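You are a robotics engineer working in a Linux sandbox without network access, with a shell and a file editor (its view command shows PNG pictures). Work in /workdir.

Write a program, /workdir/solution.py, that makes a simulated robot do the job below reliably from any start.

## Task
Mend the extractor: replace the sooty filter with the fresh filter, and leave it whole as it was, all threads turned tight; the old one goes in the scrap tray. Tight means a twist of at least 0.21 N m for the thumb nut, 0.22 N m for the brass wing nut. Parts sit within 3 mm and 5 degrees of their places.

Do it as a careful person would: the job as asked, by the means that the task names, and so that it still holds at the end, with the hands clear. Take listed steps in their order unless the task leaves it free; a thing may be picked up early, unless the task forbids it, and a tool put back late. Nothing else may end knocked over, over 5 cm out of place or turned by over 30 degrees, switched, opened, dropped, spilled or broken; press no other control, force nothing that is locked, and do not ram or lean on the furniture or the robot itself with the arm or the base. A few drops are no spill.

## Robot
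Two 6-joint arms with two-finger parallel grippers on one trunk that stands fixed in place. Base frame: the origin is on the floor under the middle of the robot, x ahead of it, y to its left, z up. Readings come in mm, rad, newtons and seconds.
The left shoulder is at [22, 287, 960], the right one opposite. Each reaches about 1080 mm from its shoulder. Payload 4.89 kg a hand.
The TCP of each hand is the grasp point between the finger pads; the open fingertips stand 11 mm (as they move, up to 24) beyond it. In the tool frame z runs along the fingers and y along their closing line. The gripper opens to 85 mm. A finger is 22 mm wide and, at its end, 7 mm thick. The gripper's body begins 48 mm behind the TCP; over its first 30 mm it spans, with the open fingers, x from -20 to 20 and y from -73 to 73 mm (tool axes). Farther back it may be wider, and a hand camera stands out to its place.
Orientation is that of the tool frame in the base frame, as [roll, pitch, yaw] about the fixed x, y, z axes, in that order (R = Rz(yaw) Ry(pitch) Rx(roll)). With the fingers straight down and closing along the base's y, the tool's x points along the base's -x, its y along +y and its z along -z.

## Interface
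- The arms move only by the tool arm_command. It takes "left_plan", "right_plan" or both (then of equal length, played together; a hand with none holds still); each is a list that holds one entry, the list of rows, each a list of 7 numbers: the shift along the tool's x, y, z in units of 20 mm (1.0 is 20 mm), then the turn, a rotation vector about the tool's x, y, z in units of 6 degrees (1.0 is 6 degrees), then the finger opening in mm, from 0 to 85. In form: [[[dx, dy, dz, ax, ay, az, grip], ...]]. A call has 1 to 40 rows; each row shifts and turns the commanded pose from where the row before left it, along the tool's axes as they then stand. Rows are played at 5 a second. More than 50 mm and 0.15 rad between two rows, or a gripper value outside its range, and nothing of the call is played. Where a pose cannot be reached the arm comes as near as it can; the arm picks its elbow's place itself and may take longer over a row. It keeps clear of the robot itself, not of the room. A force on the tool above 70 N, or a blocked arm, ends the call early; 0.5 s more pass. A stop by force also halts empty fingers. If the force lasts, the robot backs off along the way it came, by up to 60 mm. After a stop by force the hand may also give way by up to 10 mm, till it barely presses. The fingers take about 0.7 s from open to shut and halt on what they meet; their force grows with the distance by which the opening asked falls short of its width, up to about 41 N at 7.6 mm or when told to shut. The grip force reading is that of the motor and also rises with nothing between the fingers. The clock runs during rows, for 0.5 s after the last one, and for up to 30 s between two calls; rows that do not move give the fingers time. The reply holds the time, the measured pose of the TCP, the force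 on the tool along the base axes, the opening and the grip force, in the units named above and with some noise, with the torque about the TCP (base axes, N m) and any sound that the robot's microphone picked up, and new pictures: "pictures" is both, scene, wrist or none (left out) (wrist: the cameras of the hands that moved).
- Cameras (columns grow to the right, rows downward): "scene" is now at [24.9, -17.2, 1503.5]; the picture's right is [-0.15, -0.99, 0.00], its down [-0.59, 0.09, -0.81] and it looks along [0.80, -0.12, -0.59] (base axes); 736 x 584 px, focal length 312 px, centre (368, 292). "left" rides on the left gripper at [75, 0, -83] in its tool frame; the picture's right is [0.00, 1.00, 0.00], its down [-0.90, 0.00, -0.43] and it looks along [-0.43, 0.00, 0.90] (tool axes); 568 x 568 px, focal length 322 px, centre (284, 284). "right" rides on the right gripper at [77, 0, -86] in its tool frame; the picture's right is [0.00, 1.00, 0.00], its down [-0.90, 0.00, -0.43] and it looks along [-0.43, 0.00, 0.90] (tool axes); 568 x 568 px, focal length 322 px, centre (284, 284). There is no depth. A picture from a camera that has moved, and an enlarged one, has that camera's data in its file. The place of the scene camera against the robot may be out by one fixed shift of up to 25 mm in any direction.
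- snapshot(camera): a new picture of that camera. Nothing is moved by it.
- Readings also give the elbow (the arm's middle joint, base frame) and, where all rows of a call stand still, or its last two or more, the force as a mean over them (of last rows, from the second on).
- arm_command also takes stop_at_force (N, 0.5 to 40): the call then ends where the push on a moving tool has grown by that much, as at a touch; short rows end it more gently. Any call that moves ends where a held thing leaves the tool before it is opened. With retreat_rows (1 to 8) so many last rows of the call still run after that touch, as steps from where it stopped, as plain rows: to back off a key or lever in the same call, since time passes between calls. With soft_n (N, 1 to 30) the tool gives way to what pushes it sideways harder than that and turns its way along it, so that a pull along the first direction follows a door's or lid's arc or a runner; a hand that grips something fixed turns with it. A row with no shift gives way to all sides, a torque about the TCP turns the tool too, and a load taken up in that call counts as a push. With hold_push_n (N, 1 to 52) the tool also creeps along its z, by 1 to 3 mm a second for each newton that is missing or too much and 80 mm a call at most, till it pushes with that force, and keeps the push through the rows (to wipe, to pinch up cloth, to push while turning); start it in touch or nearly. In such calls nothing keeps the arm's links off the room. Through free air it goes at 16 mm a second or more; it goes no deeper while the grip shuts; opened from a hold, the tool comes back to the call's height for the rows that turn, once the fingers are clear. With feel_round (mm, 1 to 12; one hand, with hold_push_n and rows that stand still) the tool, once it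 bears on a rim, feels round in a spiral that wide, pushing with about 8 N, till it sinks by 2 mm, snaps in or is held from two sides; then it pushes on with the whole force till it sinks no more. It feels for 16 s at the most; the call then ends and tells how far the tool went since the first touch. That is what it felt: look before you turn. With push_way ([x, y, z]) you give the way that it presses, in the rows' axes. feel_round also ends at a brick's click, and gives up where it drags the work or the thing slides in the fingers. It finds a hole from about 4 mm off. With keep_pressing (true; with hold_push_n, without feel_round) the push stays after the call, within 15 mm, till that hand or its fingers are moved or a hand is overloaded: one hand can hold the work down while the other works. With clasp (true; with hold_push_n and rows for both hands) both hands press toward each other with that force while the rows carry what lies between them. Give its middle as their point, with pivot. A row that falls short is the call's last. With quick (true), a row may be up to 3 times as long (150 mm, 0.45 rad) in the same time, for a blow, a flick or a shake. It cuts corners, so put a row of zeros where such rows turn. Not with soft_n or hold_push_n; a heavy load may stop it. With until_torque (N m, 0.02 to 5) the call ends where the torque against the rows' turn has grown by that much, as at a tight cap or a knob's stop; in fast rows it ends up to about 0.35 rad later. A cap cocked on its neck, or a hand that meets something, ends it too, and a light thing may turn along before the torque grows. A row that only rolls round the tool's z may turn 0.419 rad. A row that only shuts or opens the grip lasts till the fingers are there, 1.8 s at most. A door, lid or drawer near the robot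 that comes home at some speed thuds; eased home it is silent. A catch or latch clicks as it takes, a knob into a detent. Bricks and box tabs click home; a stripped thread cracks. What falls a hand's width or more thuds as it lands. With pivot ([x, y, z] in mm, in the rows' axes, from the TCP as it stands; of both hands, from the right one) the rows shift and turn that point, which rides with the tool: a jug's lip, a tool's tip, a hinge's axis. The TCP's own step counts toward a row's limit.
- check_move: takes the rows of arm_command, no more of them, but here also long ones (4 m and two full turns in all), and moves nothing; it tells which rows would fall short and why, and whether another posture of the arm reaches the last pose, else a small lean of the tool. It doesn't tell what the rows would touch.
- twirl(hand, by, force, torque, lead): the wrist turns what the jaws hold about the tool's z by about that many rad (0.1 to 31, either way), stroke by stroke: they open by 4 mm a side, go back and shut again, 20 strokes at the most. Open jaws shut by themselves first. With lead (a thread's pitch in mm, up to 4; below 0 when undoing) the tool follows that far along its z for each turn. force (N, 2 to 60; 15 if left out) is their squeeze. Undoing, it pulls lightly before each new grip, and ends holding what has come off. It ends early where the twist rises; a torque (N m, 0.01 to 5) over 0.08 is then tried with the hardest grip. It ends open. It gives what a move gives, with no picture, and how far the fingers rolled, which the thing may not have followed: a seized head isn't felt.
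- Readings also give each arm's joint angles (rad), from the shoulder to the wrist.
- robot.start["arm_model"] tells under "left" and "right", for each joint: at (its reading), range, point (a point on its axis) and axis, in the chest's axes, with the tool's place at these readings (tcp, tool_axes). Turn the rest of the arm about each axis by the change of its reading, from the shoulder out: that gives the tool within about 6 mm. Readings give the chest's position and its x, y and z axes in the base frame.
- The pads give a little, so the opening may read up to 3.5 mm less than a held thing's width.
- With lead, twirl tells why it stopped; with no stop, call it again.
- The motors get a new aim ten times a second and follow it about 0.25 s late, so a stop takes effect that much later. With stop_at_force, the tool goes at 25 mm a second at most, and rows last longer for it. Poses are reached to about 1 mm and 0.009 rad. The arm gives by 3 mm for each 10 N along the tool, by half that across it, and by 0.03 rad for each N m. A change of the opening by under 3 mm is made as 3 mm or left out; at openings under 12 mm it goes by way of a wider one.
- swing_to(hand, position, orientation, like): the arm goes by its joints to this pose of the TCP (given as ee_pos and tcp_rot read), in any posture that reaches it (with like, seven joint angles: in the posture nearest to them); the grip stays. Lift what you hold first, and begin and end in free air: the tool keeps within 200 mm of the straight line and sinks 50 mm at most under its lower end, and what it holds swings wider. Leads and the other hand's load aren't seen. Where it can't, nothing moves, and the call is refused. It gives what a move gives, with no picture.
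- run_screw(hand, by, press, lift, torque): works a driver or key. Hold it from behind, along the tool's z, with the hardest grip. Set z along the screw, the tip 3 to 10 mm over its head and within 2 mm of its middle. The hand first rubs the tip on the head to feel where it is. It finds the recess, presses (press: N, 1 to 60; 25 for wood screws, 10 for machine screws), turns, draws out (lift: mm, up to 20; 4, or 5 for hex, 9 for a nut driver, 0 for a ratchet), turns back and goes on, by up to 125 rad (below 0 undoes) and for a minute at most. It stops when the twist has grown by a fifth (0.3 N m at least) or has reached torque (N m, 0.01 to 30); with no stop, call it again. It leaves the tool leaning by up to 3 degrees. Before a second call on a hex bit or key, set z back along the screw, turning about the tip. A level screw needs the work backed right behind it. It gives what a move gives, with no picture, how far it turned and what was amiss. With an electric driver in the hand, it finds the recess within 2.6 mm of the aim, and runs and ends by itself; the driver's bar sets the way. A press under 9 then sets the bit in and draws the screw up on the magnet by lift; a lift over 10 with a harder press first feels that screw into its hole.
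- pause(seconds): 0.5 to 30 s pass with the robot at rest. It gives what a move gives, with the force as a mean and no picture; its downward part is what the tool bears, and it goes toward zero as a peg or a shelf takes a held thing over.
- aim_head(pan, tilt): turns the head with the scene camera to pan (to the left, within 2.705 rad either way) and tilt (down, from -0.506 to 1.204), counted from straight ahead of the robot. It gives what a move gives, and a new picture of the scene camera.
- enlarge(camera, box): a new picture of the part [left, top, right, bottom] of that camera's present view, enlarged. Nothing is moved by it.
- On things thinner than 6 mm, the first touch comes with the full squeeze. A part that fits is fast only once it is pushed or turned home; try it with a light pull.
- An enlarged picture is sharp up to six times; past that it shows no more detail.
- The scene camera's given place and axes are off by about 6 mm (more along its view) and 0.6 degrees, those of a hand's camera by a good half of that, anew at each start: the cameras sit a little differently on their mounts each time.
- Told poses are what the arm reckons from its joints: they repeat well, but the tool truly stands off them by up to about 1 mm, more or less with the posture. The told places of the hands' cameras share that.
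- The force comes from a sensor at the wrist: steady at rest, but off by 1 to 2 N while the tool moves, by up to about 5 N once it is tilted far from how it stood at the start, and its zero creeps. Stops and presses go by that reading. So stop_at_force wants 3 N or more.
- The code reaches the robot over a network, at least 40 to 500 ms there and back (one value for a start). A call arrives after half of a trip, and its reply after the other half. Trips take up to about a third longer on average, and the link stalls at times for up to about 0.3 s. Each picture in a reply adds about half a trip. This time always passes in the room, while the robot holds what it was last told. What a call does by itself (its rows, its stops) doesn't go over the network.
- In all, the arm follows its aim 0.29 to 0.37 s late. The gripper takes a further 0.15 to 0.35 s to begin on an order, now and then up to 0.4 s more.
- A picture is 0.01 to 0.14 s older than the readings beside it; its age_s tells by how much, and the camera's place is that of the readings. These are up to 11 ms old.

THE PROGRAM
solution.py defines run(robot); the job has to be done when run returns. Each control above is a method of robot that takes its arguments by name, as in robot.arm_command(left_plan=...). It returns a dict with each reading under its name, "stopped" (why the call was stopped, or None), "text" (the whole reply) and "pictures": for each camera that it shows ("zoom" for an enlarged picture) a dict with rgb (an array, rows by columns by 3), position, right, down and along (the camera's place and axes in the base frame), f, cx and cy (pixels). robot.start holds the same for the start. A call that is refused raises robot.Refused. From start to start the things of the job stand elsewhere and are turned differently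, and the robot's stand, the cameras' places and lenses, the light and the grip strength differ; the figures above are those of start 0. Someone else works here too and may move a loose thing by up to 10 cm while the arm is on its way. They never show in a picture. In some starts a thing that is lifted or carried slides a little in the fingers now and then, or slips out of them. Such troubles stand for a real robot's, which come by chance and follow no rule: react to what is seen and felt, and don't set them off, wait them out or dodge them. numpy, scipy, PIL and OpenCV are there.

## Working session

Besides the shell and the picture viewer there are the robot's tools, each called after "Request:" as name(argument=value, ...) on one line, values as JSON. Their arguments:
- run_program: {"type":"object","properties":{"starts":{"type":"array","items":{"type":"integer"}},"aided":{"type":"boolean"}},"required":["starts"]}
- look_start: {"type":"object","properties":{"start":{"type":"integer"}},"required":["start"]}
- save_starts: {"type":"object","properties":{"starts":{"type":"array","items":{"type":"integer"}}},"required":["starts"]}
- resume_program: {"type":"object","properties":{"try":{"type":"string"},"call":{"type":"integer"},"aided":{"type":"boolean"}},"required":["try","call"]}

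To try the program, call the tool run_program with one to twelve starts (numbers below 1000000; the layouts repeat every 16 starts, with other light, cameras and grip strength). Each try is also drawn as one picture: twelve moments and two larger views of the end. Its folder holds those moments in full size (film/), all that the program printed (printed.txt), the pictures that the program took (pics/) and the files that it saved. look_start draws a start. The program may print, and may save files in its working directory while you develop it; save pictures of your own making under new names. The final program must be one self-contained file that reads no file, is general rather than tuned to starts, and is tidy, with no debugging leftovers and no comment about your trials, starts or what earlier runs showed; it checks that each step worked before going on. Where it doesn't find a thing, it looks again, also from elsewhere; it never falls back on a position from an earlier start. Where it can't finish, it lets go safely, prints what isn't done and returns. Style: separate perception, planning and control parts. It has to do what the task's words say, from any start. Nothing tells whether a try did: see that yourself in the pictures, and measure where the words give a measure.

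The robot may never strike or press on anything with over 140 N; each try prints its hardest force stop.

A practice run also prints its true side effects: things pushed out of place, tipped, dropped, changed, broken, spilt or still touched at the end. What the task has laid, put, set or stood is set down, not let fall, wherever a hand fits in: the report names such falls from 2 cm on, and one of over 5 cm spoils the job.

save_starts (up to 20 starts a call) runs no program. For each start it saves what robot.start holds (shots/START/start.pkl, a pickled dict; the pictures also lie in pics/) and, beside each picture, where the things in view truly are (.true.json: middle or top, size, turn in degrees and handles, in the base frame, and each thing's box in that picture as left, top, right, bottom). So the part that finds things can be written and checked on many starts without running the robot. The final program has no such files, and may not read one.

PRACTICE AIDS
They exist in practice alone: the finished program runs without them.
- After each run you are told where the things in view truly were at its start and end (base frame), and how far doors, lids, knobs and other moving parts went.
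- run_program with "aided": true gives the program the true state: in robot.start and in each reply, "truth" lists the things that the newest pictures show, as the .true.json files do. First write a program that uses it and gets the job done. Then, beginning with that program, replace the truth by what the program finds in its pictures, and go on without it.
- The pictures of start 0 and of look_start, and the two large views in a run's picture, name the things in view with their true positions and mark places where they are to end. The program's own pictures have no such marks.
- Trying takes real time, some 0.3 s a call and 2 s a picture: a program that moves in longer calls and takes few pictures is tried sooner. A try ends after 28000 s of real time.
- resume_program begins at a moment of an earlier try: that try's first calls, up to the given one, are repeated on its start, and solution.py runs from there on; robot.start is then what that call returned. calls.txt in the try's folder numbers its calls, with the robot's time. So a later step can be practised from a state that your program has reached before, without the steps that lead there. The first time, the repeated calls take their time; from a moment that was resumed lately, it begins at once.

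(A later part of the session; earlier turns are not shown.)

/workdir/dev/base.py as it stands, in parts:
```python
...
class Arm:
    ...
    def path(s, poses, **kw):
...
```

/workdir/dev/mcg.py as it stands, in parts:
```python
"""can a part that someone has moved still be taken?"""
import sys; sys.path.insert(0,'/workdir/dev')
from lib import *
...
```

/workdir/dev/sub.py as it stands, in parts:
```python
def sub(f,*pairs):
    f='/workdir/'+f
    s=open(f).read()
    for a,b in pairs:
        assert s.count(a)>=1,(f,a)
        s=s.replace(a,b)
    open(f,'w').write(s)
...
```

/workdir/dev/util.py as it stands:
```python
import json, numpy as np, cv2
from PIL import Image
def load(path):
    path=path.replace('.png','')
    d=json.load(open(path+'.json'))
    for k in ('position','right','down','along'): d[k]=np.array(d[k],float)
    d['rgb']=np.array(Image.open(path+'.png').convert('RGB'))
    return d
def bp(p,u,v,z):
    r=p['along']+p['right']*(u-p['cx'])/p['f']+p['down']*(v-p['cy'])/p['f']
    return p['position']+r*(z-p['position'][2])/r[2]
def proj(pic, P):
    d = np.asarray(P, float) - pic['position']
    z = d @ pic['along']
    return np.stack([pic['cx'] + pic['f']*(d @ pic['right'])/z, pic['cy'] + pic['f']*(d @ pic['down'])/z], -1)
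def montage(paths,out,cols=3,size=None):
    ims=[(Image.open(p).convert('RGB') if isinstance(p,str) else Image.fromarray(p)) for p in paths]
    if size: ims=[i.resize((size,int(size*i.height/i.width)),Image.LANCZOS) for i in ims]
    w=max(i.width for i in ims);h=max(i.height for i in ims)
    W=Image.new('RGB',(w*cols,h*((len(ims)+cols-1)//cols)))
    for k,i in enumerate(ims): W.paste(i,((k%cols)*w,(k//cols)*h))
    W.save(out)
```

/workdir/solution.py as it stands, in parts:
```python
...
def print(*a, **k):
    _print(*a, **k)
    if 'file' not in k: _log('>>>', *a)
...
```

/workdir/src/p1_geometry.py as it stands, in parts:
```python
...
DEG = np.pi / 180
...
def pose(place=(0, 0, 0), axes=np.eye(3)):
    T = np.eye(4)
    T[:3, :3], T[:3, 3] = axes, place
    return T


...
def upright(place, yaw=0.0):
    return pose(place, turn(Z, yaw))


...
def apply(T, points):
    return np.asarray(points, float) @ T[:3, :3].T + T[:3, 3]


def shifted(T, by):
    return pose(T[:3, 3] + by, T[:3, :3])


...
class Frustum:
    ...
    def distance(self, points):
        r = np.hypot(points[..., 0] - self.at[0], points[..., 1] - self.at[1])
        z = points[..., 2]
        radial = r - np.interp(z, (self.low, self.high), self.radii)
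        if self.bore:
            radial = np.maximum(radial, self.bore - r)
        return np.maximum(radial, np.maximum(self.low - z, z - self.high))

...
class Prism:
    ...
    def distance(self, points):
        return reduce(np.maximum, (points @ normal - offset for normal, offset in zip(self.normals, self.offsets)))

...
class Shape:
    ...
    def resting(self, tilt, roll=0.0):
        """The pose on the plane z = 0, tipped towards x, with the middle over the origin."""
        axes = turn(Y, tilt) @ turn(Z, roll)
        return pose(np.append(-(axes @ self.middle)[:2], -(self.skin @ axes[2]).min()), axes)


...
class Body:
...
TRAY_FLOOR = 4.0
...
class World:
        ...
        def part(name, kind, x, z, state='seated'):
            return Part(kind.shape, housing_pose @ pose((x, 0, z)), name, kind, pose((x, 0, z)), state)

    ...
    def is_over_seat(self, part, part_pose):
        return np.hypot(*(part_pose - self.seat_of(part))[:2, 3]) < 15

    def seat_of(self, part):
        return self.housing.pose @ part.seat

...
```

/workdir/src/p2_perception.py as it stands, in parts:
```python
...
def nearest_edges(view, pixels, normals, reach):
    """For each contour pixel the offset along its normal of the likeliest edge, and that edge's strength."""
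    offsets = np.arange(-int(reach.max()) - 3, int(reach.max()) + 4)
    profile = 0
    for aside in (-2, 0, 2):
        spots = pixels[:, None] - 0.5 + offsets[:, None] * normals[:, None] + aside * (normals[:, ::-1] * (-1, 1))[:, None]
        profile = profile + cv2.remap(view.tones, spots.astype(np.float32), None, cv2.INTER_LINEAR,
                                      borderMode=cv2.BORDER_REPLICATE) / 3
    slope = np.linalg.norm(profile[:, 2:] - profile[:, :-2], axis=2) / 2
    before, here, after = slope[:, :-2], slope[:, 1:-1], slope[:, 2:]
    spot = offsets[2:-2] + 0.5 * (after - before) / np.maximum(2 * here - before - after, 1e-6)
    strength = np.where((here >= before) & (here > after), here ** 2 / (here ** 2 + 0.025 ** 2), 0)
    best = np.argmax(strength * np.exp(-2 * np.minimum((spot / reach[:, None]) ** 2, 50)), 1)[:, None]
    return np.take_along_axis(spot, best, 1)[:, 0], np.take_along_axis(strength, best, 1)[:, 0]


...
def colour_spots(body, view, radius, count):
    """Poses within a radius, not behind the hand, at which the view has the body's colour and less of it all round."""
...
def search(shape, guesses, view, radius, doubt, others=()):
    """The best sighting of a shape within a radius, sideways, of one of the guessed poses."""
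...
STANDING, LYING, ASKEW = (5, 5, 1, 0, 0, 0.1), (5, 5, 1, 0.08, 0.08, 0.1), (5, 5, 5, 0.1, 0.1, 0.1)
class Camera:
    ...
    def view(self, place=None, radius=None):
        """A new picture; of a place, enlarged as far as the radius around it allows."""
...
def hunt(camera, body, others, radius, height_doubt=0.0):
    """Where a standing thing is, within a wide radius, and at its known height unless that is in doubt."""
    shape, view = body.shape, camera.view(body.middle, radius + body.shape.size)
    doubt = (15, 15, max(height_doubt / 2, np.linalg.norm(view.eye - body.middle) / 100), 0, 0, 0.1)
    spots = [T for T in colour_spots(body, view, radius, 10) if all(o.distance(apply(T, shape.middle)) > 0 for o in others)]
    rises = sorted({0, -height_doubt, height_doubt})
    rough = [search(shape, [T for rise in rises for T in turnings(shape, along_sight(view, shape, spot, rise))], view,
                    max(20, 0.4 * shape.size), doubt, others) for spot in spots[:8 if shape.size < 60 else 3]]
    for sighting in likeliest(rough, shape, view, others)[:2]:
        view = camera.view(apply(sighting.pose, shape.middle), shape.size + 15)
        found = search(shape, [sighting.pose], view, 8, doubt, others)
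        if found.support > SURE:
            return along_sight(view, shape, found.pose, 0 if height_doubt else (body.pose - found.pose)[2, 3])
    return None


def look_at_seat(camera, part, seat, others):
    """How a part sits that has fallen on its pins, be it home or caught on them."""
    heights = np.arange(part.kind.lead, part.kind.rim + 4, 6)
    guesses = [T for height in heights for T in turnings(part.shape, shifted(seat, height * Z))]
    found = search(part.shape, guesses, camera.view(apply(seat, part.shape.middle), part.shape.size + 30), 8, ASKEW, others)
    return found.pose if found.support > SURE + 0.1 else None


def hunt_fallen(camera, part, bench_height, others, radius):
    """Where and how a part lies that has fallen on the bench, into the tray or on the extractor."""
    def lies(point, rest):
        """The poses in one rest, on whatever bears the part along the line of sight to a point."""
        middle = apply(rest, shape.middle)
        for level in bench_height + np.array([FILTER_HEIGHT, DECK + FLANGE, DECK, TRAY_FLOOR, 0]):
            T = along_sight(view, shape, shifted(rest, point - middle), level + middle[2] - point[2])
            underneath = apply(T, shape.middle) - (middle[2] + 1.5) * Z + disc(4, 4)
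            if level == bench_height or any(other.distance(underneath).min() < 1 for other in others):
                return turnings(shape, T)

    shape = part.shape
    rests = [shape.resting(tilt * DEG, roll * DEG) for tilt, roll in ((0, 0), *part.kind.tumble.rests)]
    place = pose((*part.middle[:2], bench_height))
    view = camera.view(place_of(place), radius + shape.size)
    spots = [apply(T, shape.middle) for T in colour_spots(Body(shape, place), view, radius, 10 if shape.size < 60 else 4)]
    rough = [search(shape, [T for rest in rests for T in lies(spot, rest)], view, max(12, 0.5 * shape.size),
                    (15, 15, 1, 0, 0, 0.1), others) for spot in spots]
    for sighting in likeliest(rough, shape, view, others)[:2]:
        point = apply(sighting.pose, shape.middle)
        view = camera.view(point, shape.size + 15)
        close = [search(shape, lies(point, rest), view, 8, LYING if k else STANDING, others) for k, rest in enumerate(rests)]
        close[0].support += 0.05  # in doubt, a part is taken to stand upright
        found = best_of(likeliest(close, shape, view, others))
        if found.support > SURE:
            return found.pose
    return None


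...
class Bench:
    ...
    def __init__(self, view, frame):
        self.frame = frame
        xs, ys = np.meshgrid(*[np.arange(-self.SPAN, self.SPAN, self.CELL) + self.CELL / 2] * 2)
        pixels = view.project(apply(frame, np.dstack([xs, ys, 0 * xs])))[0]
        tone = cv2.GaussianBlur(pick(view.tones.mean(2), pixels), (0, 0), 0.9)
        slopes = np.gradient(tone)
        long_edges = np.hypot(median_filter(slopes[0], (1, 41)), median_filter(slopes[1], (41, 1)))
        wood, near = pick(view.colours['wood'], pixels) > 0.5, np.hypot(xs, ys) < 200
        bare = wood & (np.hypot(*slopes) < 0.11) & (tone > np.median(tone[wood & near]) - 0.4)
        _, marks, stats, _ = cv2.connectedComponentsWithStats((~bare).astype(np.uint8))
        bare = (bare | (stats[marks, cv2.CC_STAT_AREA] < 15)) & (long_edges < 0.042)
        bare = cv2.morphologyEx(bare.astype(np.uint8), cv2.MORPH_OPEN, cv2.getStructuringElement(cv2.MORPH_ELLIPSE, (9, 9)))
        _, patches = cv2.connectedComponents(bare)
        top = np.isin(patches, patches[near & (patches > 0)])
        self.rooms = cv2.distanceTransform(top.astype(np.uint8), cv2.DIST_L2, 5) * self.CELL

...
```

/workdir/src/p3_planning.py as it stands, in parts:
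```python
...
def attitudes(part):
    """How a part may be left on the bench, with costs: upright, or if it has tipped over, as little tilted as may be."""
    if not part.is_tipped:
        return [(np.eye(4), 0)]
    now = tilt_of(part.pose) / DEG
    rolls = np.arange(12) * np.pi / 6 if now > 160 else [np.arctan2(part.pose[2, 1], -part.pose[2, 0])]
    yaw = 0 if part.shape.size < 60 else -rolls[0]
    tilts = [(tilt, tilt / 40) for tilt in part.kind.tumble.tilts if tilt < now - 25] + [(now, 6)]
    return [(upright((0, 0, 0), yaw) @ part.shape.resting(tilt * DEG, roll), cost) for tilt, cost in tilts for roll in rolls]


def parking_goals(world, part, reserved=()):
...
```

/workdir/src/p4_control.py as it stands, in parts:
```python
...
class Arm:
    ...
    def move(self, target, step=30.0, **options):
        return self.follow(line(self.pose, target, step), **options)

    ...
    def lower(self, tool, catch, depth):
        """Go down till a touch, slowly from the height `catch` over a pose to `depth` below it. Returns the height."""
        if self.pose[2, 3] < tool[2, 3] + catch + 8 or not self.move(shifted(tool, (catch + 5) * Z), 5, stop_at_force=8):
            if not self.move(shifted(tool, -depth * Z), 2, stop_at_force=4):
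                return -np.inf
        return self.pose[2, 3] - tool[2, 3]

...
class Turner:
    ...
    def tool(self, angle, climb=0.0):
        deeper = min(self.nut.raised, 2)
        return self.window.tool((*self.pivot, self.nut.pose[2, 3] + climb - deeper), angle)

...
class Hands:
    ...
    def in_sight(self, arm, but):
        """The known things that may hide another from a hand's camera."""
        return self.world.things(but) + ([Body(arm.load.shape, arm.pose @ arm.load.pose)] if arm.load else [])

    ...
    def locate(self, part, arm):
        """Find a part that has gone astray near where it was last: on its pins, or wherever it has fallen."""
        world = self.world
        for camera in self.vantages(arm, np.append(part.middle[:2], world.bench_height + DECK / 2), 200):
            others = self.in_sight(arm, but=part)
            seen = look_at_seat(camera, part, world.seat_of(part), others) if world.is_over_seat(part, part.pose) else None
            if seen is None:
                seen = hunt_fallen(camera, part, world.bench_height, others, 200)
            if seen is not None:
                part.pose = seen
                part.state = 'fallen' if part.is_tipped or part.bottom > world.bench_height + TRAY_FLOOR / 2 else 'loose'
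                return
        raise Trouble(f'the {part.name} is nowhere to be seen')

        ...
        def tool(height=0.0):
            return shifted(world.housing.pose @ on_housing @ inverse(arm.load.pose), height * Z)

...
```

```bash
cd /workdir && cp -r src src_044 && cat > /tmp/tidy.py <<'EOF'
import sys; sys.path.insert(0,'/workdir/dev')
from sub import sub
sub('src/p2_perception.py',
("""    profile = 0
    for aside in (-2, 0, 2):
        spots = pixels[:, None] - 0.5 + offsets[:, None] * normals[:, None] + aside * (normals[:, ::-1] * (-1, 1))[:, None]
""",
"""    profile, tangents = 0, normals[:, ::-1] * (-1, 1)
    for aside in (-2, 0, 2):
        spots = pixels[:, None] - 0.5 + offsets[:, None] * normals[:, None] + aside * tangents[:, None]
"""),
("""    spots = [T for T in colour_spots(body, view, radius, 10) if all(o.distance(apply(T, shape.middle)) > 0 for o in others)]
""",
"""    spots = [T for T in colour_spots(body, view, radius, 10)
             if all(other.distance(apply(T, shape.middle)) > 0 for other in others)]
"""),
("""    found = search(part.shape, guesses, camera.view(apply(seat, part.shape.middle), part.shape.size + 30), 8, ASKEW, others)
""",
"""    view = camera.view(apply(seat, part.shape.middle), part.shape.size + 30)
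    found = search(part.shape, guesses, view, 8, ASKEW, others)
"""),
("""    spots = [apply(T, shape.middle) for T in colour_spots(Body(shape, place), view, radius, 10 if shape.size < 60 else 4)]
""",
"""    spots = [apply(T, shape.middle)
             for T in colour_spots(Body(shape, place), view, radius, 10 if shape.size < 60 else 4)]
"""),
("""        close = [search(shape, lies(point, rest), view, 8, LYING if k else STANDING, others) for k, rest in enumerate(rests)]
""",
"""        close = [search(shape, lies(point, rest), view, 8, LYING if k else STANDING, others)
                 for k, rest in enumerate(rests)]
"""),
("""        bare = cv2.morphologyEx(bare.astype(np.uint8), cv2.MORPH_OPEN, cv2.getStructuringElement(cv2.MORPH_ELLIPSE, (9, 9)))
        _, patches = cv2.connectedComponents(bare)
""",
"""        brush = cv2.getStructuringElement(cv2.MORPH_ELLIPSE, (9, 9))
        _, patches = cv2.connectedComponents(cv2.morphologyEx(bare.astype(np.uint8), cv2.MORPH_OPEN, brush))
"""))
sub('src/p3_planning.py',
("""    return [(upright((0, 0, 0), yaw) @ part.shape.resting(tilt * DEG, roll), cost) for tilt, cost in tilts for roll in rolls]
""",
"""    return [(upright((0, 0, 0), yaw) @ part.shape.resting(tilt * DEG, roll), cost)
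            for tilt, cost in tilts for roll in rolls]
"""),
('''"""How a part may be left on the bench, with costs: upright, or if it has tipped over, as little tilted as may be."""''',
 '''"""How a part may be left on the bench, with costs: upright or, if it has tipped over, as near to it as may be."""'''))
sub('src/p4_control.py',
("""        if self.pose[2, 3] < tool[2, 3] + catch + 8 or not self.move(shifted(tool, (catch + 5) * Z), 5, stop_at_force=8):
""",
"""        is_near = self.pose[2, 3] < tool[2, 3] + catch + 8
        if is_near or not self.move(shifted(tool, (catch + 5) * Z), 5, stop_at_force=8):
"""),
("""            others = self.in_sight(arm, but=part)
            seen = look_at_seat(camera, part, world.seat_of(part), others) if world.is_over_seat(part, part.pose) else None
""",
"""            others, seen = self.in_sight(arm, but=part), None
            if world.is_over_seat(part, part.pose):
                seen = look_at_seat(camera, part, world.seat_of(part), others)
"""),
("""                part.state = 'fallen' if part.is_tipped or part.bottom > world.bench_height + TRAY_FLOOR / 2 else 'loose'
""",
"""                stands_on_bench = not part.is_tipped and part.bottom <= world.bench_height + TRAY_FLOOR / 2
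                part.state = 'loose' if stands_on_bench else 'fallen'
"""))
EOF
python /tmp/tidy.py && ./build.sh final && awk 'length>120{print FILENAME": "FNR": "length}' solution.py
python - <<'EOF'
import ast,re,collections
s=open('/workdir/solution.py').read()
t=ast.parse(s)
defs=set()
for n in ast.walk(t):
    if isinstance(n,(ast.FunctionDef,ast.ClassDef)): defs.add(n.name)
    elif isinstance(n,ast.alias): defs.add(n.asname or n.name)
for n in t.body:
    if isinstance(n,ast.Assign):
        for x in ast.walk(n.targets[0]):
            if isinstance(x,ast.Name): defs.add(x.id)
uses=collections.Counter()
for n in ast.walk(t):
    if isinstance(n,ast.Name) and isinstance(n.ctx,ast.Load): uses[n.id]+=1
    elif isinstance(n,ast.Attribute) and isinstance(n.ctx,ast.Load): uses[n.attr]+=1
print('unused top-level:',[d for d in defs if not uses[d]])
stored={n.attr for n in ast.walk(t) if isinstance(n,ast.Attribute) and isinstance(n.ctx,ast.Store)}
print('attrs never read:',[a for a in stored if not uses[a]])
# unused locals/args
for f in ast.walk(t):
    if isinstance(f,ast.FunctionDef):
        st={n.id for n in ast.walk(f) if isinstance(n,ast.Name) and isinstance(n.ctx,ast.Store)}|{a.arg for a in f.args.args}
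        ld={n.id for n in ast.walk(f) if isinstance(n,ast.Name) and isinstance(n.ctx,ast.Load)}
        u=st-ld-{'_','self'}
        if u: print(f.name,u)
# undefined names
import builtins
allst={n.id for n in ast.walk(t) if isinstance(n,ast.Name) and isinstance(n.ctx,ast.Store)}|{n.arg for n in ast.walk(t) if isinstance(n,ast.arg)}|defs|set(dir(builtins))|{n.name for n in ast.walk(t) if isinstance(n,ast.ExceptHandler)}
print('undefined:',{n.id for n in ast.walk(t) if isinstance(n,ast.Name)}-allst)
EOF
grep -n "open(\|print(\|truth\|#" solution.py | head -60; sed -n 364,380p src/p1_geometry.py
```

```text
1865 solution.py
unused top-level: ['__init__']
attrs never read: []
contours {'eye'}
undefined: set()
17:# =============================================================================
18:# Geometry
19:# =============================================================================
256:# The extractor's parts. Each origin is the middle of the part's underside.
290:# The bench top, and the zones behind and beside the extractor that the arms keep out of.
299:    rests: tuple  # pairs of tilt and roll
300:    width: float  # between the fingers
301:    waist: float  # where it is gripped, from its underside
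302:    tilts: tuple  # at which it may be let go, best first
310:    width: float       # between the fingers
311:    opening: int       # of the fingers before the grip
312:    floor: float       # height of the fingertips over the part's underside
313:    rise: float        # lift that frees it from what it sits over
314:    rim: float         # height over its seat at which it catches when off centre
315:    lead: float = 0.0  # height over its seat at which a nut rests before it is turned
316:    tight: float = 0.0  # least twist that a nut must be given
317:    firm: float = 0.0  # twist that is aimed at
336:    seat: np.ndarray      # in the housing's frame
337:    state: str            # 'seated', 'screwed', 'held', 'loose', 'fallen' or 'lost'
338:    raised: float = 0.0   # how far a nut stands over its seat
339:    twist: float = 0.0    # the greatest that a nut has been given
448:# =============================================================================
449:# Perception
450:# =============================================================================
801:        close[0].support += 0.05  # in doubt, a part is taken to stand upright
844:# =============================================================================
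845:# Planning
846:# =============================================================================
851:CRUISE = FILTER_HEIGHT + 20  # over the bench, where someone may have moved things
1144:# How far a wing nut's wings lead the fingers' closing line: with the pads flat on the hub they
1145:# have play between two angles; held by their tips they take a twist that grows with the lead.
1148:SEATING = np.array([5, 35]) * DEG  # a wing nut comes tight within this range past its whole turns
1234:# =============================================================================
1235:# Control
1236:# =============================================================================
1316:TWIST_NOISE = 0.15  # the most by which a single reading of the twist is off
1325:        self.pace = np.interp(abs(window.grip[2, 0]), (0.3, 0.8), (1, 0.35))  # a leaning hand swings wide
1718:# =============================================================================
1719:# The job
1720:# =============================================================================
1814:        print(f'The {nut.name} is tight: it bore {nut.twist:.2f} N m.')
1834:                print(f'Trying again: {trouble}.')
1856:            print('The filter is replaced and the extractor is closed.')
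1859:            print(f'Stopped: {trouble}. Not done: {left}.')
        self.lid = part('lid', LID_KIND, 0, DECK + FILTER_HEIGHT)
        self.old_filter = part('sooty filter', FILTER_KIND, 0, DECK)
        self.new_filter = part('fresh filter', FILTER_KIND, 0, DECK, 'lost')
        self.parts = [*self.wing_nuts, self.cowl, self.thumb_nut, self.lid, self.old_filter, self.new_filter]

    def place_housing(self, new_pose):
        """Note where the housing is, with all that is on it."""
        change = new_pose @ inverse(self.housing.pose)
        for body in (self.housing, *self.mounted_parts):
            body.pose = change @ body.pose

    def move_housing(self, new_pose):
        """Note that the housing has slid on the bench."""
        self.place_housing(shifted(new_pose, (self.bench_height - new_pose[2, 3]) * Z))

    @property
    def mounted_parts(self):
```

Request:
run_program(starts=[304,305,306,307,308,309,310,311,312,313,314,315], aided=false)

```text
start 304: the program ran to its end; ended at 1840 s after 752 calls; force stops 0; side effects: none; picture: runs/045_start304/film.png
truly, at the start (base frame, mm): fresh filter middle [609.0, -179.0, 942.0], turned 86.0 degrees; intake cowl middle [698.0, -38.0, 1062.0], turned -45.0 degrees; brass wing nut middle [639.0, 21.0, 990.0], turned -45.0 degrees; brass wing nut middle [757.0, -96.0, 990.0], turned -45.0 degrees; fume scrap top [546.0, 114.0, 904.0], turned -45.0 degrees; extractor housing middle [698.0, -38.0, 995.0], turned -45.0 degrees; scrap tray middle [546.0, 114.0, 915.0], turned -45.0 degrees
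truly, at the end (base frame, mm): fresh filter middle [698.0, -37.0, 1018.0], turned 86.0 degrees; intake cowl middle [697.0, -38.0, 1062.0], turned -45.0 degrees; brass wing nut middle [639.0, 21.0, 990.0], turned -38.0 degrees; brass wing nut middle [756.0, -97.0, 990.0], turned -39.0 degrees; sooty filter middle [547.0, 116.0, 946.0], turned -30.0 degrees; fume scrap top [546.0, 114.0, 904.0], turned -45.0 degrees
truly, parts that move: left workbench drawer slides from 0 (shut) to 415 (open) mm: 0 at the start, 0 to 0 on the way, 0 at the end
The thumb nut is tight: it bore 0.41 N m.
The left wing nut is tight: it bore 0.40 N m.
The right wing nut is tight: it bore 0.45 N m.
The filter is replaced and the extractor is closed.

start 305: the program ran to its end; ended at 1762 s after 757 calls; force stops 0; side effects: none; picture: runs/045_start305/film.png
truly, at the start (base frame, mm): fresh filter middle [642.0, -128.0, 942.0], turned -119.0 degrees; intake cowl middle [698.0, 33.0, 1062.0], turned -45.0 degrees; brass wing nut middle [639.0, 92.0, 990.0], turned -45.0 degrees; brass wing nut middle [757.0, -25.0, 990.0], turned -45.0 degrees; fume scrap top [546.0, 185.0, 904.0], turned -45.0 degrees; scrap tray middle [546.0, 185.0, 915.0], turned -45.0 degrees; extractor housing middle [698.0, 33.0, 995.0], turned -45.0 degrees
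truly, at the end (base frame, mm): fresh filter middle [698.0, 34.0, 1018.0], turned -104.0 degrees; intake cowl middle [697.0, 33.0, 1062.0], turned -45.0 degrees; brass wing nut middle [639.0, 92.0, 990.0], turned -36.0 degrees; brass wing nut middle [756.0, -25.0, 990.0], turned -43.0 degrees; sooty filter middle [546.0, 186.0, 946.0], turned -45.0 degrees; fume scrap top [546.0, 185.0, 904.0], turned -45.0 degrees
truly, parts that move: left workbench drawer slides from 0 (shut) to 415 (open) mm: 0 at the start, 0 to 0 on the way, 0 at the end
The thumb nut is tight: it bore 0.36 N m.
The left wing nut is tight: it bore 0.39 N m.
The right wing nut is tight: it bore 0.39 N m.
The filter is replaced and the extractor is closed.

start 306: the program ran to its end; ended at 949 s after 345 calls; force stops 0; side effects: none; picture: runs/045_start306/film.png
truly, at the start (base frame, mm): fresh filter middle [526.0, -155.0, 942.0], turned 43.0 degrees; intake cowl middle [627.0, 33.0, 1062.0], turned -45.0 degrees; brass wing nut middle [569.0, 92.0, 990.0], turned -45.0 degrees; brass wing nut middle [686.0, -25.0, 990.0], turned -45.0 degrees; fume scrap top [475.0, 185.0, 904.0], turned -45.0 degrees; extractor housing middle [627.0, 33.0, 995.0], turned -45.0 degrees; scrap tray middle [475.0, 185.0, 915.0], turned -45.0 degrees
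truly, at the end (base frame, mm): fresh filter middle [526.0, -155.0, 942.0], turned 43.0 degrees; filter lid middle [592.0, -278.0, 908.0], turned 53.0 degrees; intake cowl middle [344.0, 33.0, 986.0], turned -45.0 degrees; thumb nut middle [713.0, -166.0, 909.0], turned 14.0 degrees; brass wing nut middle [501.0, -38.0, 910.0], turned -15.0 degrees; brass wing nut middle [699.0, -264.0, 910.0], turned -164.0 degrees; sooty filter middle [627.0, 33.0, 1018.0], turned -45.0 degrees; fume scrap top [475.0, 185.0, 904.0], turned -45.0 degrees; blue plug middle [741.0, -392.0, 907.0], turned 45.0 degrees; red plug middle [784.0, -364.0, 907.0], turned 45.0 degrees; extractor housing middle [627.0, 33.0, 995.0], turned -45.0 degrees; green plug middle [812.0, -321.0, 907.0], turned 45.0 degrees; left workbench drawer middle [648.0, -89.0, 778.0], slid to 0.0 (shut 0.0, open 415.0)
truly, parts that move: left workbench drawer slides from 0 (shut) to 415 (open) mm: 0 at the start, 0 to 0 on the way, 0 at the end
Trying again: the lid slipped out of the fingers.
Trying again: no hand could take the lid straight to its place.
Trying again: no hand could take the lid straight to its place.
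Trying again: the sooty filter is not found again where it was seen.
Trying again: the sooty filter is not found again where it was seen.
Trying again: the sooty filter is not found again where it was seen.
Trying again: the sooty filter is not found again where it was seen.
Trying again: the sooty filter is not found again where it was seen.
Trying again: the sooty filter is not found again where it was seen.
Trying again: the sooty filter is not found again where it was seen.
Stopped: the sooty filter is not found again where it was seen. Not done: scrap the sooty filter, fit the fresh filter, fit the lid, tighten the thumb nut, fit the cowl, tighten the left wing nut, tighten the right wing nut.

start 307: the program ran to its end; ended at 2228 s after 927 calls; force stops 0; side effects: none; picture: runs/045_start307/film.png
truly, at the start (base frame, mm): fresh filter middle [813.0, -158.0, 942.0], turned -70.0 degrees; intake cowl middle [769.0, 33.0, 1062.0], turned -45.0 degrees; brass wing nut middle [710.0, 92.0, 990.0], turned -45.0 degrees; brass wing nut middle [827.0, -25.0, 990.0], turned -45.0 degrees; fume scrap top [617.0, 185.0, 904.0], turned -45.0 degrees
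truly, at the end (base frame, mm): intake cowl middle [767.0, 31.0, 1062.0], turned -46.0 degrees; brass wing nut middle [710.0, 91.0, 990.0], turned -34.0 degrees; brass wing nut middle [825.0, -29.0, 990.0], turned -93.0 degrees; sooty filter middle [615.0, 185.0, 946.0], turned -46.0 degrees; fume scrap top [617.0, 185.0, 904.0], turned -45.0 degrees
truly, parts that move: left workbench drawer slides from 0 (shut) to 415 (open) mm: 0 at the start, 0 to 0 on the way, 0 at the end
Trying again: the lid did not go on.
The thumb nut is tight: it bore 0.39 N m.
The left wing nut is tight: it bore 0.39 N m.
The right wing nut is tight: it bore 0.43 N m.
The filter is replaced and the extractor is closed.

start 308: the program ran to its end; ended at 2189 s after 869 calls; force stops 0; side effects: none; picture: runs/045_start308/film.png
truly, at the start (base frame, mm): fresh filter middle [680.0, -147.0, 942.0], turned 133.0 degrees; intake cowl middle [769.0, 33.0, 1062.0], turned -45.0 degrees; brass wing nut middle [710.0, 92.0, 990.0], turned -45.0 degrees; brass wing nut middle [827.0, -26.0, 990.0], turned -45.0 degrees; fume scrap top [617.0, 185.0, 904.0], turned -45.0 degrees
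truly, at the end (base frame, mm): fresh filter middle [767.0, 31.0, 1018.0], turned 146.0 degrees; intake cowl middle [767.0, 31.0, 1062.0], turned -46.0 degrees; brass wing nut middle [710.0, 91.0, 990.0], turned -28.0 degrees; brass wing nut middle [825.0, -29.0, 990.0], turned 91.0 degrees; sooty filter middle [617.0, 186.0, 946.0], turned -46.0 degrees; fume scrap top [617.0, 185.0, 904.0], turned -45.0 degrees
truly, parts that move: left workbench drawer slides from 0 (shut) to 415 (open) mm: 0 at the start, 0 to 0 on the way, 0 at the end
The thumb nut is tight: it bore 0.45 N m.
The left wing nut is tight: it bore 0.42 N m.
The right wing nut is tight: it bore 0.66 N m.
The filter is replaced and the extractor is closed.

start 309: the program ran to its end; ended at 1807 s after 740 calls; force stops 0; side effects: none; picture: runs/045_start309/film.png
truly, at the start (base frame, mm): fresh filter middle [539.0, -130.0, 942.0], turned -59.0 degrees; intake cowl middle [698.0, -38.0, 1062.0], turned -45.0 degrees; brass wing nut middle [639.0, 21.0, 990.0], turned -45.0 degrees; brass wing nut middle [757.0, -96.0, 990.0], turned -45.0 degrees; fume scrap top [571.0, 92.0, 904.0], turned 137.0 degrees; scrap tray middle [571.0, 92.0, 915.0], turned 137.0 degrees
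truly, at the end (base frame, mm): fresh filter middle [698.0, -37.0, 1018.0], turned -60.0 degrees; intake cowl middle [698.0, -38.0, 1062.0], turned -45.0 degrees; brass wing nut middle [639.0, 21.0, 990.0], turned -39.0 degrees; brass wing nut middle [756.0, -97.0, 990.0], turned -38.0 degrees; sooty filter middle [572.0, 94.0, 946.0], turned -28.0 degrees; fume scrap top [571.0, 92.0, 904.0], turned 137.0 degrees
truly, parts that move: left workbench drawer slides from 0 (shut) to 415 (open) mm: 0 at the start, 0 to 0 on the way, 0 at the end
The thumb nut is tight: it bore 0.38 N m.
The left wing nut is tight: it bore 0.47 N m.
The right wing nut is tight: it bore 0.41 N m.
The filter is replaced and the extractor is closed.

start 310: the program ran to its end; ended at 1832 s after 734 calls; force stops 0; side effects: none; picture: runs/045_start310/film.png
truly, at the start (base frame, mm): fresh filter middle [641.0, -198.0, 942.0], turned -143.0 degrees; intake cowl middle [698.0, -38.0, 1062.0], turned -45.0 degrees; brass wing nut middle [639.0, 21.0, 990.0], turned -45.0 degrees; brass wing nut middle [757.0, -96.0, 990.0], turned -45.0 degrees; fume scrap top [546.0, 114.0, 904.0], turned -45.0 degrees; extractor housing middle [698.0, -38.0, 995.0], turned -45.0 degrees
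truly, at the end (base frame, mm): fresh filter middle [698.0, -37.0, 1018.0], turned -143.0 degrees; intake cowl middle [697.0, -37.0, 1062.0], turned -45.0 degrees; brass wing nut middle [639.0, 21.0, 990.0], turned -33.0 degrees; brass wing nut middle [756.0, -97.0, 990.0], turned -158.0 degrees; sooty filter middle [547.0, 115.0, 946.0], turned -29.0 degrees; fume scrap top [546.0, 114.0, 904.0], turned -45.0 degrees
truly, parts that move: left workbench drawer slides from 0 (shut) to 415 (open) mm: 0 at the start, 0 to 0 on the way, 0 at the end
Trying again: the right wing nut slipped out of the fingers.
The thumb nut is tight: it bore 0.45 N m.
The left wing nut is tight: it bore 0.43 N m.
The right wing nut is tight: it bore 0.45 N m.
The filter is replaced and the extractor is closed.

start 311: the program ran to its end; ended at 2275 s after 935 calls; force stops 0; side effects: none; picture: runs/045_start311/film.png
truly, at the start (base frame, mm): fresh filter middle [742.0, -46.0, 942.0], turned -119.0 degrees; intake cowl middle [769.0, 104.0, 1062.0], turned -45.0 degrees; brass wing nut middle [710.0, 162.0, 990.0], turned -45.0 degrees; brass wing nut middle [827.0, 45.0, 990.0], turned -45.0 degrees; fume scrap top [617.0, 256.0, 904.0], turned -45.0 degrees
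truly, at the end (base frame, mm): fresh filter middle [767.0, 102.0, 1018.0], turned -107.0 degrees; intake cowl middle [767.0, 102.0, 1062.0], turned -47.0 degrees; brass wing nut middle [710.0, 161.0, 990.0], turned -24.0 degrees; brass wing nut middle [824.0, 41.0, 990.0], turned 94.0 degrees; sooty filter middle [615.0, 258.0, 946.0], turned -31.0 degrees; fume scrap top [617.0, 256.0, 904.0], turned -45.0 degrees
truly, parts that move: left workbench drawer slides from 0 (shut) to 415 (open) mm: 0 at the start, 0 to 0 on the way, 0 at the end
Trying again: the right wing nut does not come off.
The thumb nut is tight: it bore 0.40 N m.
The left wing nut is tight: it bore 0.49 N m.
The right wing nut is tight: it bore 0.43 N m.
The filter is replaced and the extractor is closed.

start 312: the program ran to its end; ended at 1756 s after 759 calls; force stops 0; side effects: none; picture: runs/045_start312/film.png
truly, at the start (base frame, mm): fresh filter middle [684.0, -301.0, 942.0], turned -83.0 degrees; intake cowl middle [698.0, -38.0, 1062.0], turned -45.0 degrees; brass wing nut middle [639.0, 21.0, 990.0], turned -45.0 degrees; brass wing nut middle [757.0, -96.0, 990.0], turned -45.0 degrees; fume scrap top [546.0, 114.0, 904.0], turned -45.0 degrees
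truly, at the end (base frame, mm): fresh filter middle [699.0, -38.0, 1018.0], turned -68.0 degrees; intake cowl middle [699.0, -38.0, 1062.0], turned -45.0 degrees; brass wing nut middle [639.0, 21.0, 990.0], turned -39.0 degrees; brass wing nut middle [757.0, -96.0, 990.0], turned -154.0 degrees; sooty filter middle [547.0, 114.0, 946.0], turned -30.0 degrees; fume scrap top [546.0, 114.0, 904.0], turned -45.0 degrees
truly, parts that move: left workbench drawer slides from 0 (shut) to 415 (open) mm: 0 at the start, 0 to 0 on the way, 0 at the end
The thumb nut is tight: it bore 0.37 N m.
Trying again: the cowl did not go on.
The left wing nut is tight: it bore 0.43 N m.
The right wing nut is tight: it bore 0.45 N m.
The filter is replaced and the extractor is closed.

start 313: the program ran to its end; ended at 1631 s after 697 calls; force stops 0; side effects: none; picture: runs/045_start313/film.png
truly, at the start (base frame, mm): fresh filter middle [763.0, -89.0, 942.0], turned 179.0 degrees; intake cowl middle [627.0, 33.0, 1062.0], turned -45.0 degrees; brass wing nut middle [569.0, 92.0, 990.0], turned -45.0 degrees; brass wing nut middle [686.0, -25.0, 990.0], turned -45.0 degrees; fume scrap top [475.0, 185.0, 904.0], turned -45.0 degrees; scrap tray middle [475.0, 185.0, 915.0], turned -45.0 degrees; extractor housing middle [627.0, 33.0, 995.0], turned -45.0 degrees; leaflet middle [715.0, 326.0, 1020.0], turned -45.0 degrees
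truly, at the end (base frame, mm): intake cowl middle [626.0, 32.0, 1062.0], turned -45.0 degrees; brass wing nut middle [568.0, 91.0, 990.0], turned -32.0 degrees; brass wing nut middle [685.0, -27.0, 990.0], turned -156.0 degrees; sooty filter middle [475.0, 184.0, 946.0], turned -31.0 degrees; fume scrap top [475.0, 185.0, 904.0], turned -45.0 degrees
truly, parts that move: left workbench drawer slides from 0 (shut) to 415 (open) mm: 0 at the start, 0 to 0 on the way, 0 at the end
The thumb nut is tight: it bore 0.37 N m.
The left wing nut is tight: it bore 0.42 N m.
The right wing nut is tight: it bore 0.45 N m.
The filter is replaced and the extractor is closed.

start 314: the program ran to its end; ended at 1682 s after 727 calls; force stops 0; side effects: none; picture: runs/045_start314/film.png
truly, at the start (base frame, mm): fresh filter middle [574.0, -89.0, 942.0], turned 145.0 degrees; intake cowl middle [663.0, -2.0, 1062.0], turned -45.0 degrees; brass wing nut middle [604.0, 56.0, 990.0], turned -45.0 degrees; brass wing nut middle [721.0, -61.0, 990.0], turned -45.0 degrees; fume scrap top [511.0, 150.0, 904.0], turned -45.0 degrees; scrap tray middle [511.0, 150.0, 915.0], turned -45.0 degrees; leaflet middle [737.0, 283.0, 1020.0], turned -45.0 degrees; extractor housing middle [663.0, -2.0, 995.0], turned -45.0 degrees
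truly, at the end (base frame, mm): fresh filter middle [662.0, -3.0, 1018.0], turned 161.0 degrees; intake cowl middle [662.0, -3.0, 1062.0], turned -46.0 degrees; brass wing nut middle [604.0, 56.0, 990.0], turned -36.0 degrees; brass wing nut middle [720.0, -62.0, 990.0], turned -43.0 degrees; sooty filter middle [510.0, 149.0, 946.0], turned -30.0 degrees; fume scrap top [511.0, 150.0, 904.0], turned -45.0 degrees
truly, parts that move: left workbench drawer slides from 0 (shut) to 415 (open) mm: 0 at the start, 0 to 0 on the way, 0 at the end
The thumb nut is tight: it bore 0.38 N m.
The left wing nut is tight: it bore 0.47 N m.
The right wing nut is tight: it bore 0.41 N m.
The filter is replaced and the extractor is closed.

start 315: the program ran to its end; ended at 2382 s after 1076 calls; force stops 0; side effects: none; picture: runs/045_start315/film.png
truly, at the start (base frame, mm): fresh filter middle [838.0, -162.0, 942.0], turned -118.0 degrees; intake cowl middle [769.0, 33.0, 1062.0], turned -45.0 degrees; brass wing nut middle [710.0, 92.0, 990.0], turned -45.0 degrees; brass wing nut middle [827.0, -26.0, 990.0], turned -45.0 degrees; fume scrap top [617.0, 185.0, 904.0], turned -45.0 degrees; scrap tray middle [617.0, 185.0, 915.0], turned -45.0 degrees
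truly, at the end (base frame, mm): fresh filter middle [769.0, 32.0, 1018.0], turned -104.0 degrees; intake cowl middle [768.0, 32.0, 1062.0], turned -45.0 degrees; brass wing nut middle [710.0, 91.0, 990.0], turned -37.0 degrees; brass wing nut middle [827.0, -27.0, 990.0], turned 92.0 degrees; sooty filter middle [617.0, 185.0, 946.0], turned -45.0 degrees; fume scrap top [617.0, 185.0, 904.0], turned -45.0 degrees
truly, parts that move: left workbench drawer slides from 0 (shut) to 415 (open) mm: 0 at the start, 0 to 0 on the way, 0 at the end
Trying again: the lid did not go on.
The thumb nut is tight: it bore 0.37 N m.
The left wing nut is tight: it bore 0.49 N m.
The right wing nut is tight: it bore 0.42 N m.
The filter is replaced and the extractor is closed.
```

```bash
cd /workdir && ls runs/045_start306 && ls runs/045_start306/pics | wc -l && sed -n 195,260p runs/045_start306/calls.txt | cut -c1-200; cat dev/hooks.py | head -120; cat dev/lib.py
```

```text
calls.txt
film
film.png
pics
printed.txt
solution.py
172
195 510.6 s arm_command
196 514.8 s arm_command
197 518.7 s arm_command
198 519.0 s enlarge
199 521.4 s arm_command
200 524.0 s arm_command
201 526.4 s arm_command
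202 528.3 s arm_command
203 530.7 s arm_command
204 531.0 s enlarge
205 536.3 s arm_command
206 536.7 s enlarge
207 538.9 s arm_command
208 541.7 s arm_command
209 542.0 s enlarge
210 544.2 s arm_command
211 547.0 s arm_command
212 553.8 s arm_command
213 559.1 s arm_command
214 559.5 s enlarge
215 563.0 s arm_command
216 566.1 s arm_command
217 568.5 s arm_command
218 570.7 s arm_command
219 572.8 s arm_command
220 573.1 s enlarge
221 578.7 s arm_command
222 583.8 s arm_command
223 584.2 s enlarge
224 586.1 s arm_command
225 588.8 s arm_command
226 589.2 s enlarge
227 590.8 s arm_command
228 592.3 s arm_command
229 594.5 s arm_command
230 601.4 s arm_command
231 603.0 s arm_command
232 605.8 s arm_command
233 612.7 s arm_command
234 614.9 s arm_command
235 617.6 s arm_command
236 624.6 s arm_command
237 626.6 s arm_command
238 629.3 s arm_command
239 636.4 s arm_command
240 638.4 s arm_command
241 641.1 s arm_command
242 648.1 s arm_command
243 650.5 s arm_command
244 653.2 s arm_command
245 660.2 s arm_command
246 662.2 s arm_command
247 665.0 s arm_command
248 671.7 s arm_command
249 674.0 s arm_command
250 676.8 s arm_command
251 683.8 s arm_command
252 685.9 s arm_command
253 688.7 s arm_command
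254 695.7 s arm_command
255 697.9 s arm_command
256 700.6 s arm_command
257 707.6 s arm_command
258 709.5 s arm_command
259 712.5 s arm_command
260 719.4 s arm_command


# ---- development hooks (not part of the final program) ----
import time as _time, pickle as _pickle, traceback as _tb, sys as _sys
np.set_printoptions(precision=1, suppress=True, linewidth=200)
_S = dict(clock=0, truth=[], calls=0, pics=0, t0=_time.time())
_NAMES = {id(HOUSING): ('extractor housing', 95.5), id(CLOSED_EXTRACTOR): ('intake cowl', 162), id(COWL): ('intake cowl', 86), id(FILTER): ('filter', 42.5),
          id(LID): ('filter lid', 8), id(THUMB_NUT): ('thumb nut', 9), id(WING_NUT): ('brass wing nut', 10.5), id(TRAY): ('scrap tray', 15)}
_LOG = open('log.txt', 'w')
def _log(*a): print('%6.1f #%d' % (_S['clock'], _S['calls']), *a, file=_LOG, flush=True)
_print = print
def print(*a, **k):
    _print(*a, **k)
    if 'file' not in k: _log('>>>', *a)
def _d(T): return '%s y%.0f t%.0f' % (T[:3, 3].round(1), yaw_of(T) / DEG, tilt_of(T) / DEG)
def _t(T): return '%s h%.0f l%.0f' % (T[:3, 3].round(1), head_of(T) / DEG % 360, np.degrees(np.arcsin(-T[2, 0])))
def _err(shape, T):
    if id(shape) not in _NAMES: return ''
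    name, h = _NAMES[id(shape)]
    c = apply(T, (0, 0, h))
    os_ = [o for o in _S['truth'] if o['name'].endswith(name) and 'centre' in o]
    if not os_: return 'no truth'
    o = min(os_, key=lambda o: np.linalg.norm(o['centre'] - c))
    return 'ERR %s yaw %.0f truetilt %s' % (c - o['centre'], 0 if shape.is_round else wrap(yaw_of(T) - o['yaw'] * DEG, np.pi) / DEG, o['tilt'])
class _Robot:
    def __init__(s, r): s.r = r; s.start = r.start; s.Refused = r.Refused
    def __getattr__(s, name):
        f = getattr(s.r, name)
        def g(**k):
            rep = f(**k); _S['calls'] += 1; _S['clock'] = rep.get('clock', _S['clock'])
            if rep.get('pictures'):
                _S['pics'] += 1
                t = rep.get('truth', []); _S['truth'] = t['things'] if isinstance(t, dict) else t
            for l in rep['text'].split('\n'):
                if 'heard' in l or 'short' in l: _log('   !!', l[:150])
            if rep.get('stopped') and not ('stop_at_force' in k or 'until_torque' in k) or 'left the tool' in str(rep.get('stopped')): _log('   !! stopped', rep['stopped'][:150])
            return rep
        return g
_search = search
def search(shape, guesses, view, radius, doubt, others=()):
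    r = _search(shape, guesses, view, radius, doubt, others)
    caller = (_sys._getframe(1).f_code.co_name + '<' + _sys._getframe(2).f_code.co_name).replace('<genexpr><look_at_load', 'load')
    line_ = '%s %s p%d sup %.2f %s %s' % (caller, _NAMES.get(id(shape), ('pads',))[0], _S['pics'], r.support, _d(r.pose), _err(shape, r.pose))
    if 'wings' in caller: _S['wing'] = 'p%d sup %.2f y%.0f z%.1f %s' % (_S['pics'], r.support, yaw_of(r.pose) / DEG, r.pose[2, 3], _err(shape, r.pose))
    elif caller.startswith('hunt_fallen') and 'point' in _sys._getframe(1).f_locals: _S.setdefault('rests', []).append('%.2f' % r.support)
    elif not caller.startswith('hunt') or 'rough' in _sys._getframe(1).f_locals: _log('  ', line_)
    _S.setdefault('fits', []).append(dict(call=_S['calls'], caller=caller, name=_NAMES.get(id(shape), ('pads',))[0], camera=view.camera, hand=None if view.hand is None else view.hand.pose, guesses=guesses, pose=r.pose, support=r.support,
                                          others=[(_NAMES.get(id(o.shape), ('?',))[0], o.pose) for o in others], truth=_S['truth'], radius=radius, doubt=doubt, width=_S.get('width')))
    return r
def _wrap(cls, name, before=None, after=None):
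    f = getattr(cls, name)
    def g(*a, **k):
        if before: before(*a, **k)
        r = f(*a, **k)
        if after: after(r, *a, **k)
        return r
    setattr(cls, name, g)
_wrap(Camera, 'view', lambda s, *a: _S.update(width=s.arm.width if s.arm else None))
_wrap(Hands, 'travel', None, lambda r, s, arm, T, *a: _log('travel', arm.side, _t(T), 'off %.1f' % gap_between(arm.pose, T)))
_wrap(Arm, 'lower', None, lambda r, s, T, *a: _log('lower -> %.1f' % r, 'lat', (s.pose - T)[:2, 3], 'w', s.width))
_wrap(Arm, 'feel_in', lambda s, *a: _S.update(p=s.pose), lambda r, s, *a: _log('FEEL moved', (s.pose - _S['p'])[:3, 3], 'w', s.width))
def _step(s, step, p):
    _log('===', step.__name__, p.name, 'real %.0f' % (_time.time() - _S['t0']))
_wrap(Job, 'insist', _step)
def _dump(s):
    w = s.world; _S['dumps'] = _S.get('dumps', 0) + 1
    _pickle.dump(dict(housing=w.housing.pose, tray=w.tray.pose, rooms=w.bench.rooms, frame=w.bench.frame, parts=[(p.pose, p.state, p.raised, p.twist) for p in w.parts],
        arms={k: (a.pose, a.opening, a.last_opening, a.part and a.part.name, a.load and a.load.pose, a.camera.mount, a.camera.shift) for k, a in s.arms.items()}, scene=(s.scene.mount, s.scene.shift)), open('state_%d.pkl' % _S['calls'], 'wb'))
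_wrap(Job, 'insist', lambda s, *a: _dump(s.hands))
_wrap(Hands, 'recover', _dump)
_wrap(Turner, '__init__', lambda s, w, arm, nut, W: _log('window', W.side, 'start %.0f W %.0f' % (W.start / DEG, W.width / DEG), _t(arm.pose)))
_wrap(Turner, 'stroke', None, lambda r, s, *a: _log('  stroke h%.1f a%.0f w%.1f' % (s.nut.raised, s.angle / DEG, s.arm.width), 'RES' * int(s.resists), 'F', s.effort()[0], 'tw %.2f' % s.effort()[1], 'piv', s.pivot, 'st', s.stalls, _S.pop('wing', '')))
_wrap(Turner, 'nip', lambda s, *a: _S.update(nips=[]), lambda r, s, *a: _log('    nips', *_S.pop('nips'), '-> %.2f' % s.nut.twist))
_wrap(Turner, 'swing', None, lambda r, s, *a, **k: _S['nips'].append('%.0f:%.0f' % (s.angle / DEG, 100 * s.effort()[1])) if 'nips' in _S else None)
_wrap(Turner, 'comes_off', None, lambda r, s: _log('  pull', r))
def _truth_of(p):
    name = _NAMES[id(p.shape)][0]; c = p.middle
    os_ = [o for o in _S['truth'] if o['name'].endswith(name if p.shape is not FILTER else p.name) and 'centre' in o]
    o = min(os_, key=lambda o: np.linalg.norm(o['centre'] - c), default=None)
    return 'none' if o is None else 'true %s tilt %s' % (np.array(o['centre']) - c, o['tilt'])
_wrap(Hands, 'locate', None, lambda r, s, p, arm: _log('LOCATED', p.name, p.state, 'p%d' % _S['pics'], _d(p.pose), 'ab', apply(inverse(s.world.housing.pose), p.middle).round(), _truth_of(p), *_S.pop('rests', [])))
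_run = run
def run(robot):
    try: _run(_Robot(robot))
    except Exception as e: _tb.print_exc(file=_LOG); print('CRASH', repr(e), _tb.extract_tb(e.__traceback__)[-1][1:3])
    _pickle.dump(_S.get('fits'), open('fits.pkl', 'wb'))
    print('END real %.0f pics %d' % (_time.time() - _S['t0'], _S['pics']))
_wrap(Arm, 'play', lambda s, *a, **k: _S.update(q=s.pose), lambda r, s, *a, **k: _log('  press', (s.pose - _S['q'])[:3, 3], s.force) if k.get('hold_push_n') == 9 else None)
import sys, json, glob, os
sys.path.insert(0,'/workdir/dev')
for _f in sorted(glob.glob('/workdir/src/p*.py')): exec(compile(open(_f).read(),_f,'exec'))
from util import load, montage
np.set_printoptions(precision=2,suppress=True,linewidth=200)
def draw(view, bodies, others=(), img=None, col=(0,255,0), k=1):
    img=cv2.resize(view.rgb,None,fx=k,fy=k,interpolation=cv2.INTER_CUBIC) if img is None else img
    for b in bodies:
        P,_=outline(b,view,others)
        for u,v in view.project(apply(b.pose,P))[0]*k: cv2.circle(img,(int((u-.5)*16),int((v-.5)*16)),14,col,-1,cv2.LINE_AA,4)
    return img
def desc(T): return '%s yaw %.1f tilt %.1f'%(T[:3,3].round(2),yaw_of(T)/DEG,tilt_of(T)/DEG)
import pickle
SH={'extractor housing':HOUSING,'intake cowl':COWL,'filter':FILTER,'filter lid':LID,'thumb nut':THUMB_NUT,'brass wing nut':WING_NUT,'scrap tray':TRAY,'pads':OPEN_PADS}
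def fits(run):
    F=pickle.load(open(f'/workdir/runs/{run}/fits.pkl','rb'))
    pics=sorted(glob.glob(f'/workdir/runs/{run}/pics/*.json'))
    return F
def picture_of(run,f):
    """the saved picture whose told camera matches"""
    best=None
    for j in sorted(glob.glob(f'/workdir/runs/{run}/pics/*.json')):
        if 'true' in j: continue
        n=int(os.path.basename(j).split('_')[0])
        if n<=f['call']+f.get('skip',0): best=j
    return best[:-5]
def restore(run,call):
    S=pickle.load(open(f'/workdir/runs/{run}/state_{call}.pkl','rb'))
    w=World(S['housing']); w.tray=Body(TRAY,S['tray']); w.bench=Bench.__new__(Bench); w.bench.rooms=S['rooms']; w.bench.frame=S['frame']
    for p,v in zip(w.parts,S['parts']): p.pose,p.state,p.raised,p.twist=v
    return w,S
def tl(T): return '%s h%.0f l%.0f'%(T[:3,3].round(),head_of(T)/DEG%360,np.degrees(np.arcsin(-T[2,0])))
def picture_of(run,f):
    F=fits(run); calls=sorted({g['call'] for g in F})
    best=None
    for j in sorted(glob.glob(f'/workdir/runs/{run}/pics/*.json')):
        if 'true' in j or '/000_' in j: continue
        d=json.load(open(j)); n=int(os.path.basename(j).split('_')[0])
        e=np.linalg.norm(camera_of(d)[:3,:3]-f['camera'][:3,:3])*100+np.linalg.norm(np.array(d['position'])-f['camera'][:3,3])*0.1
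        px=View(dict(d,rgb=np.zeros((10,10,3))),f['camera']).project(apply(f['guesses'][0],SH[f['name']].middle))[0]
        e+=np.linalg.norm(px-284)/300
        if best is None or e<best[0]: best=e,j
    return best[1][:-5]
```

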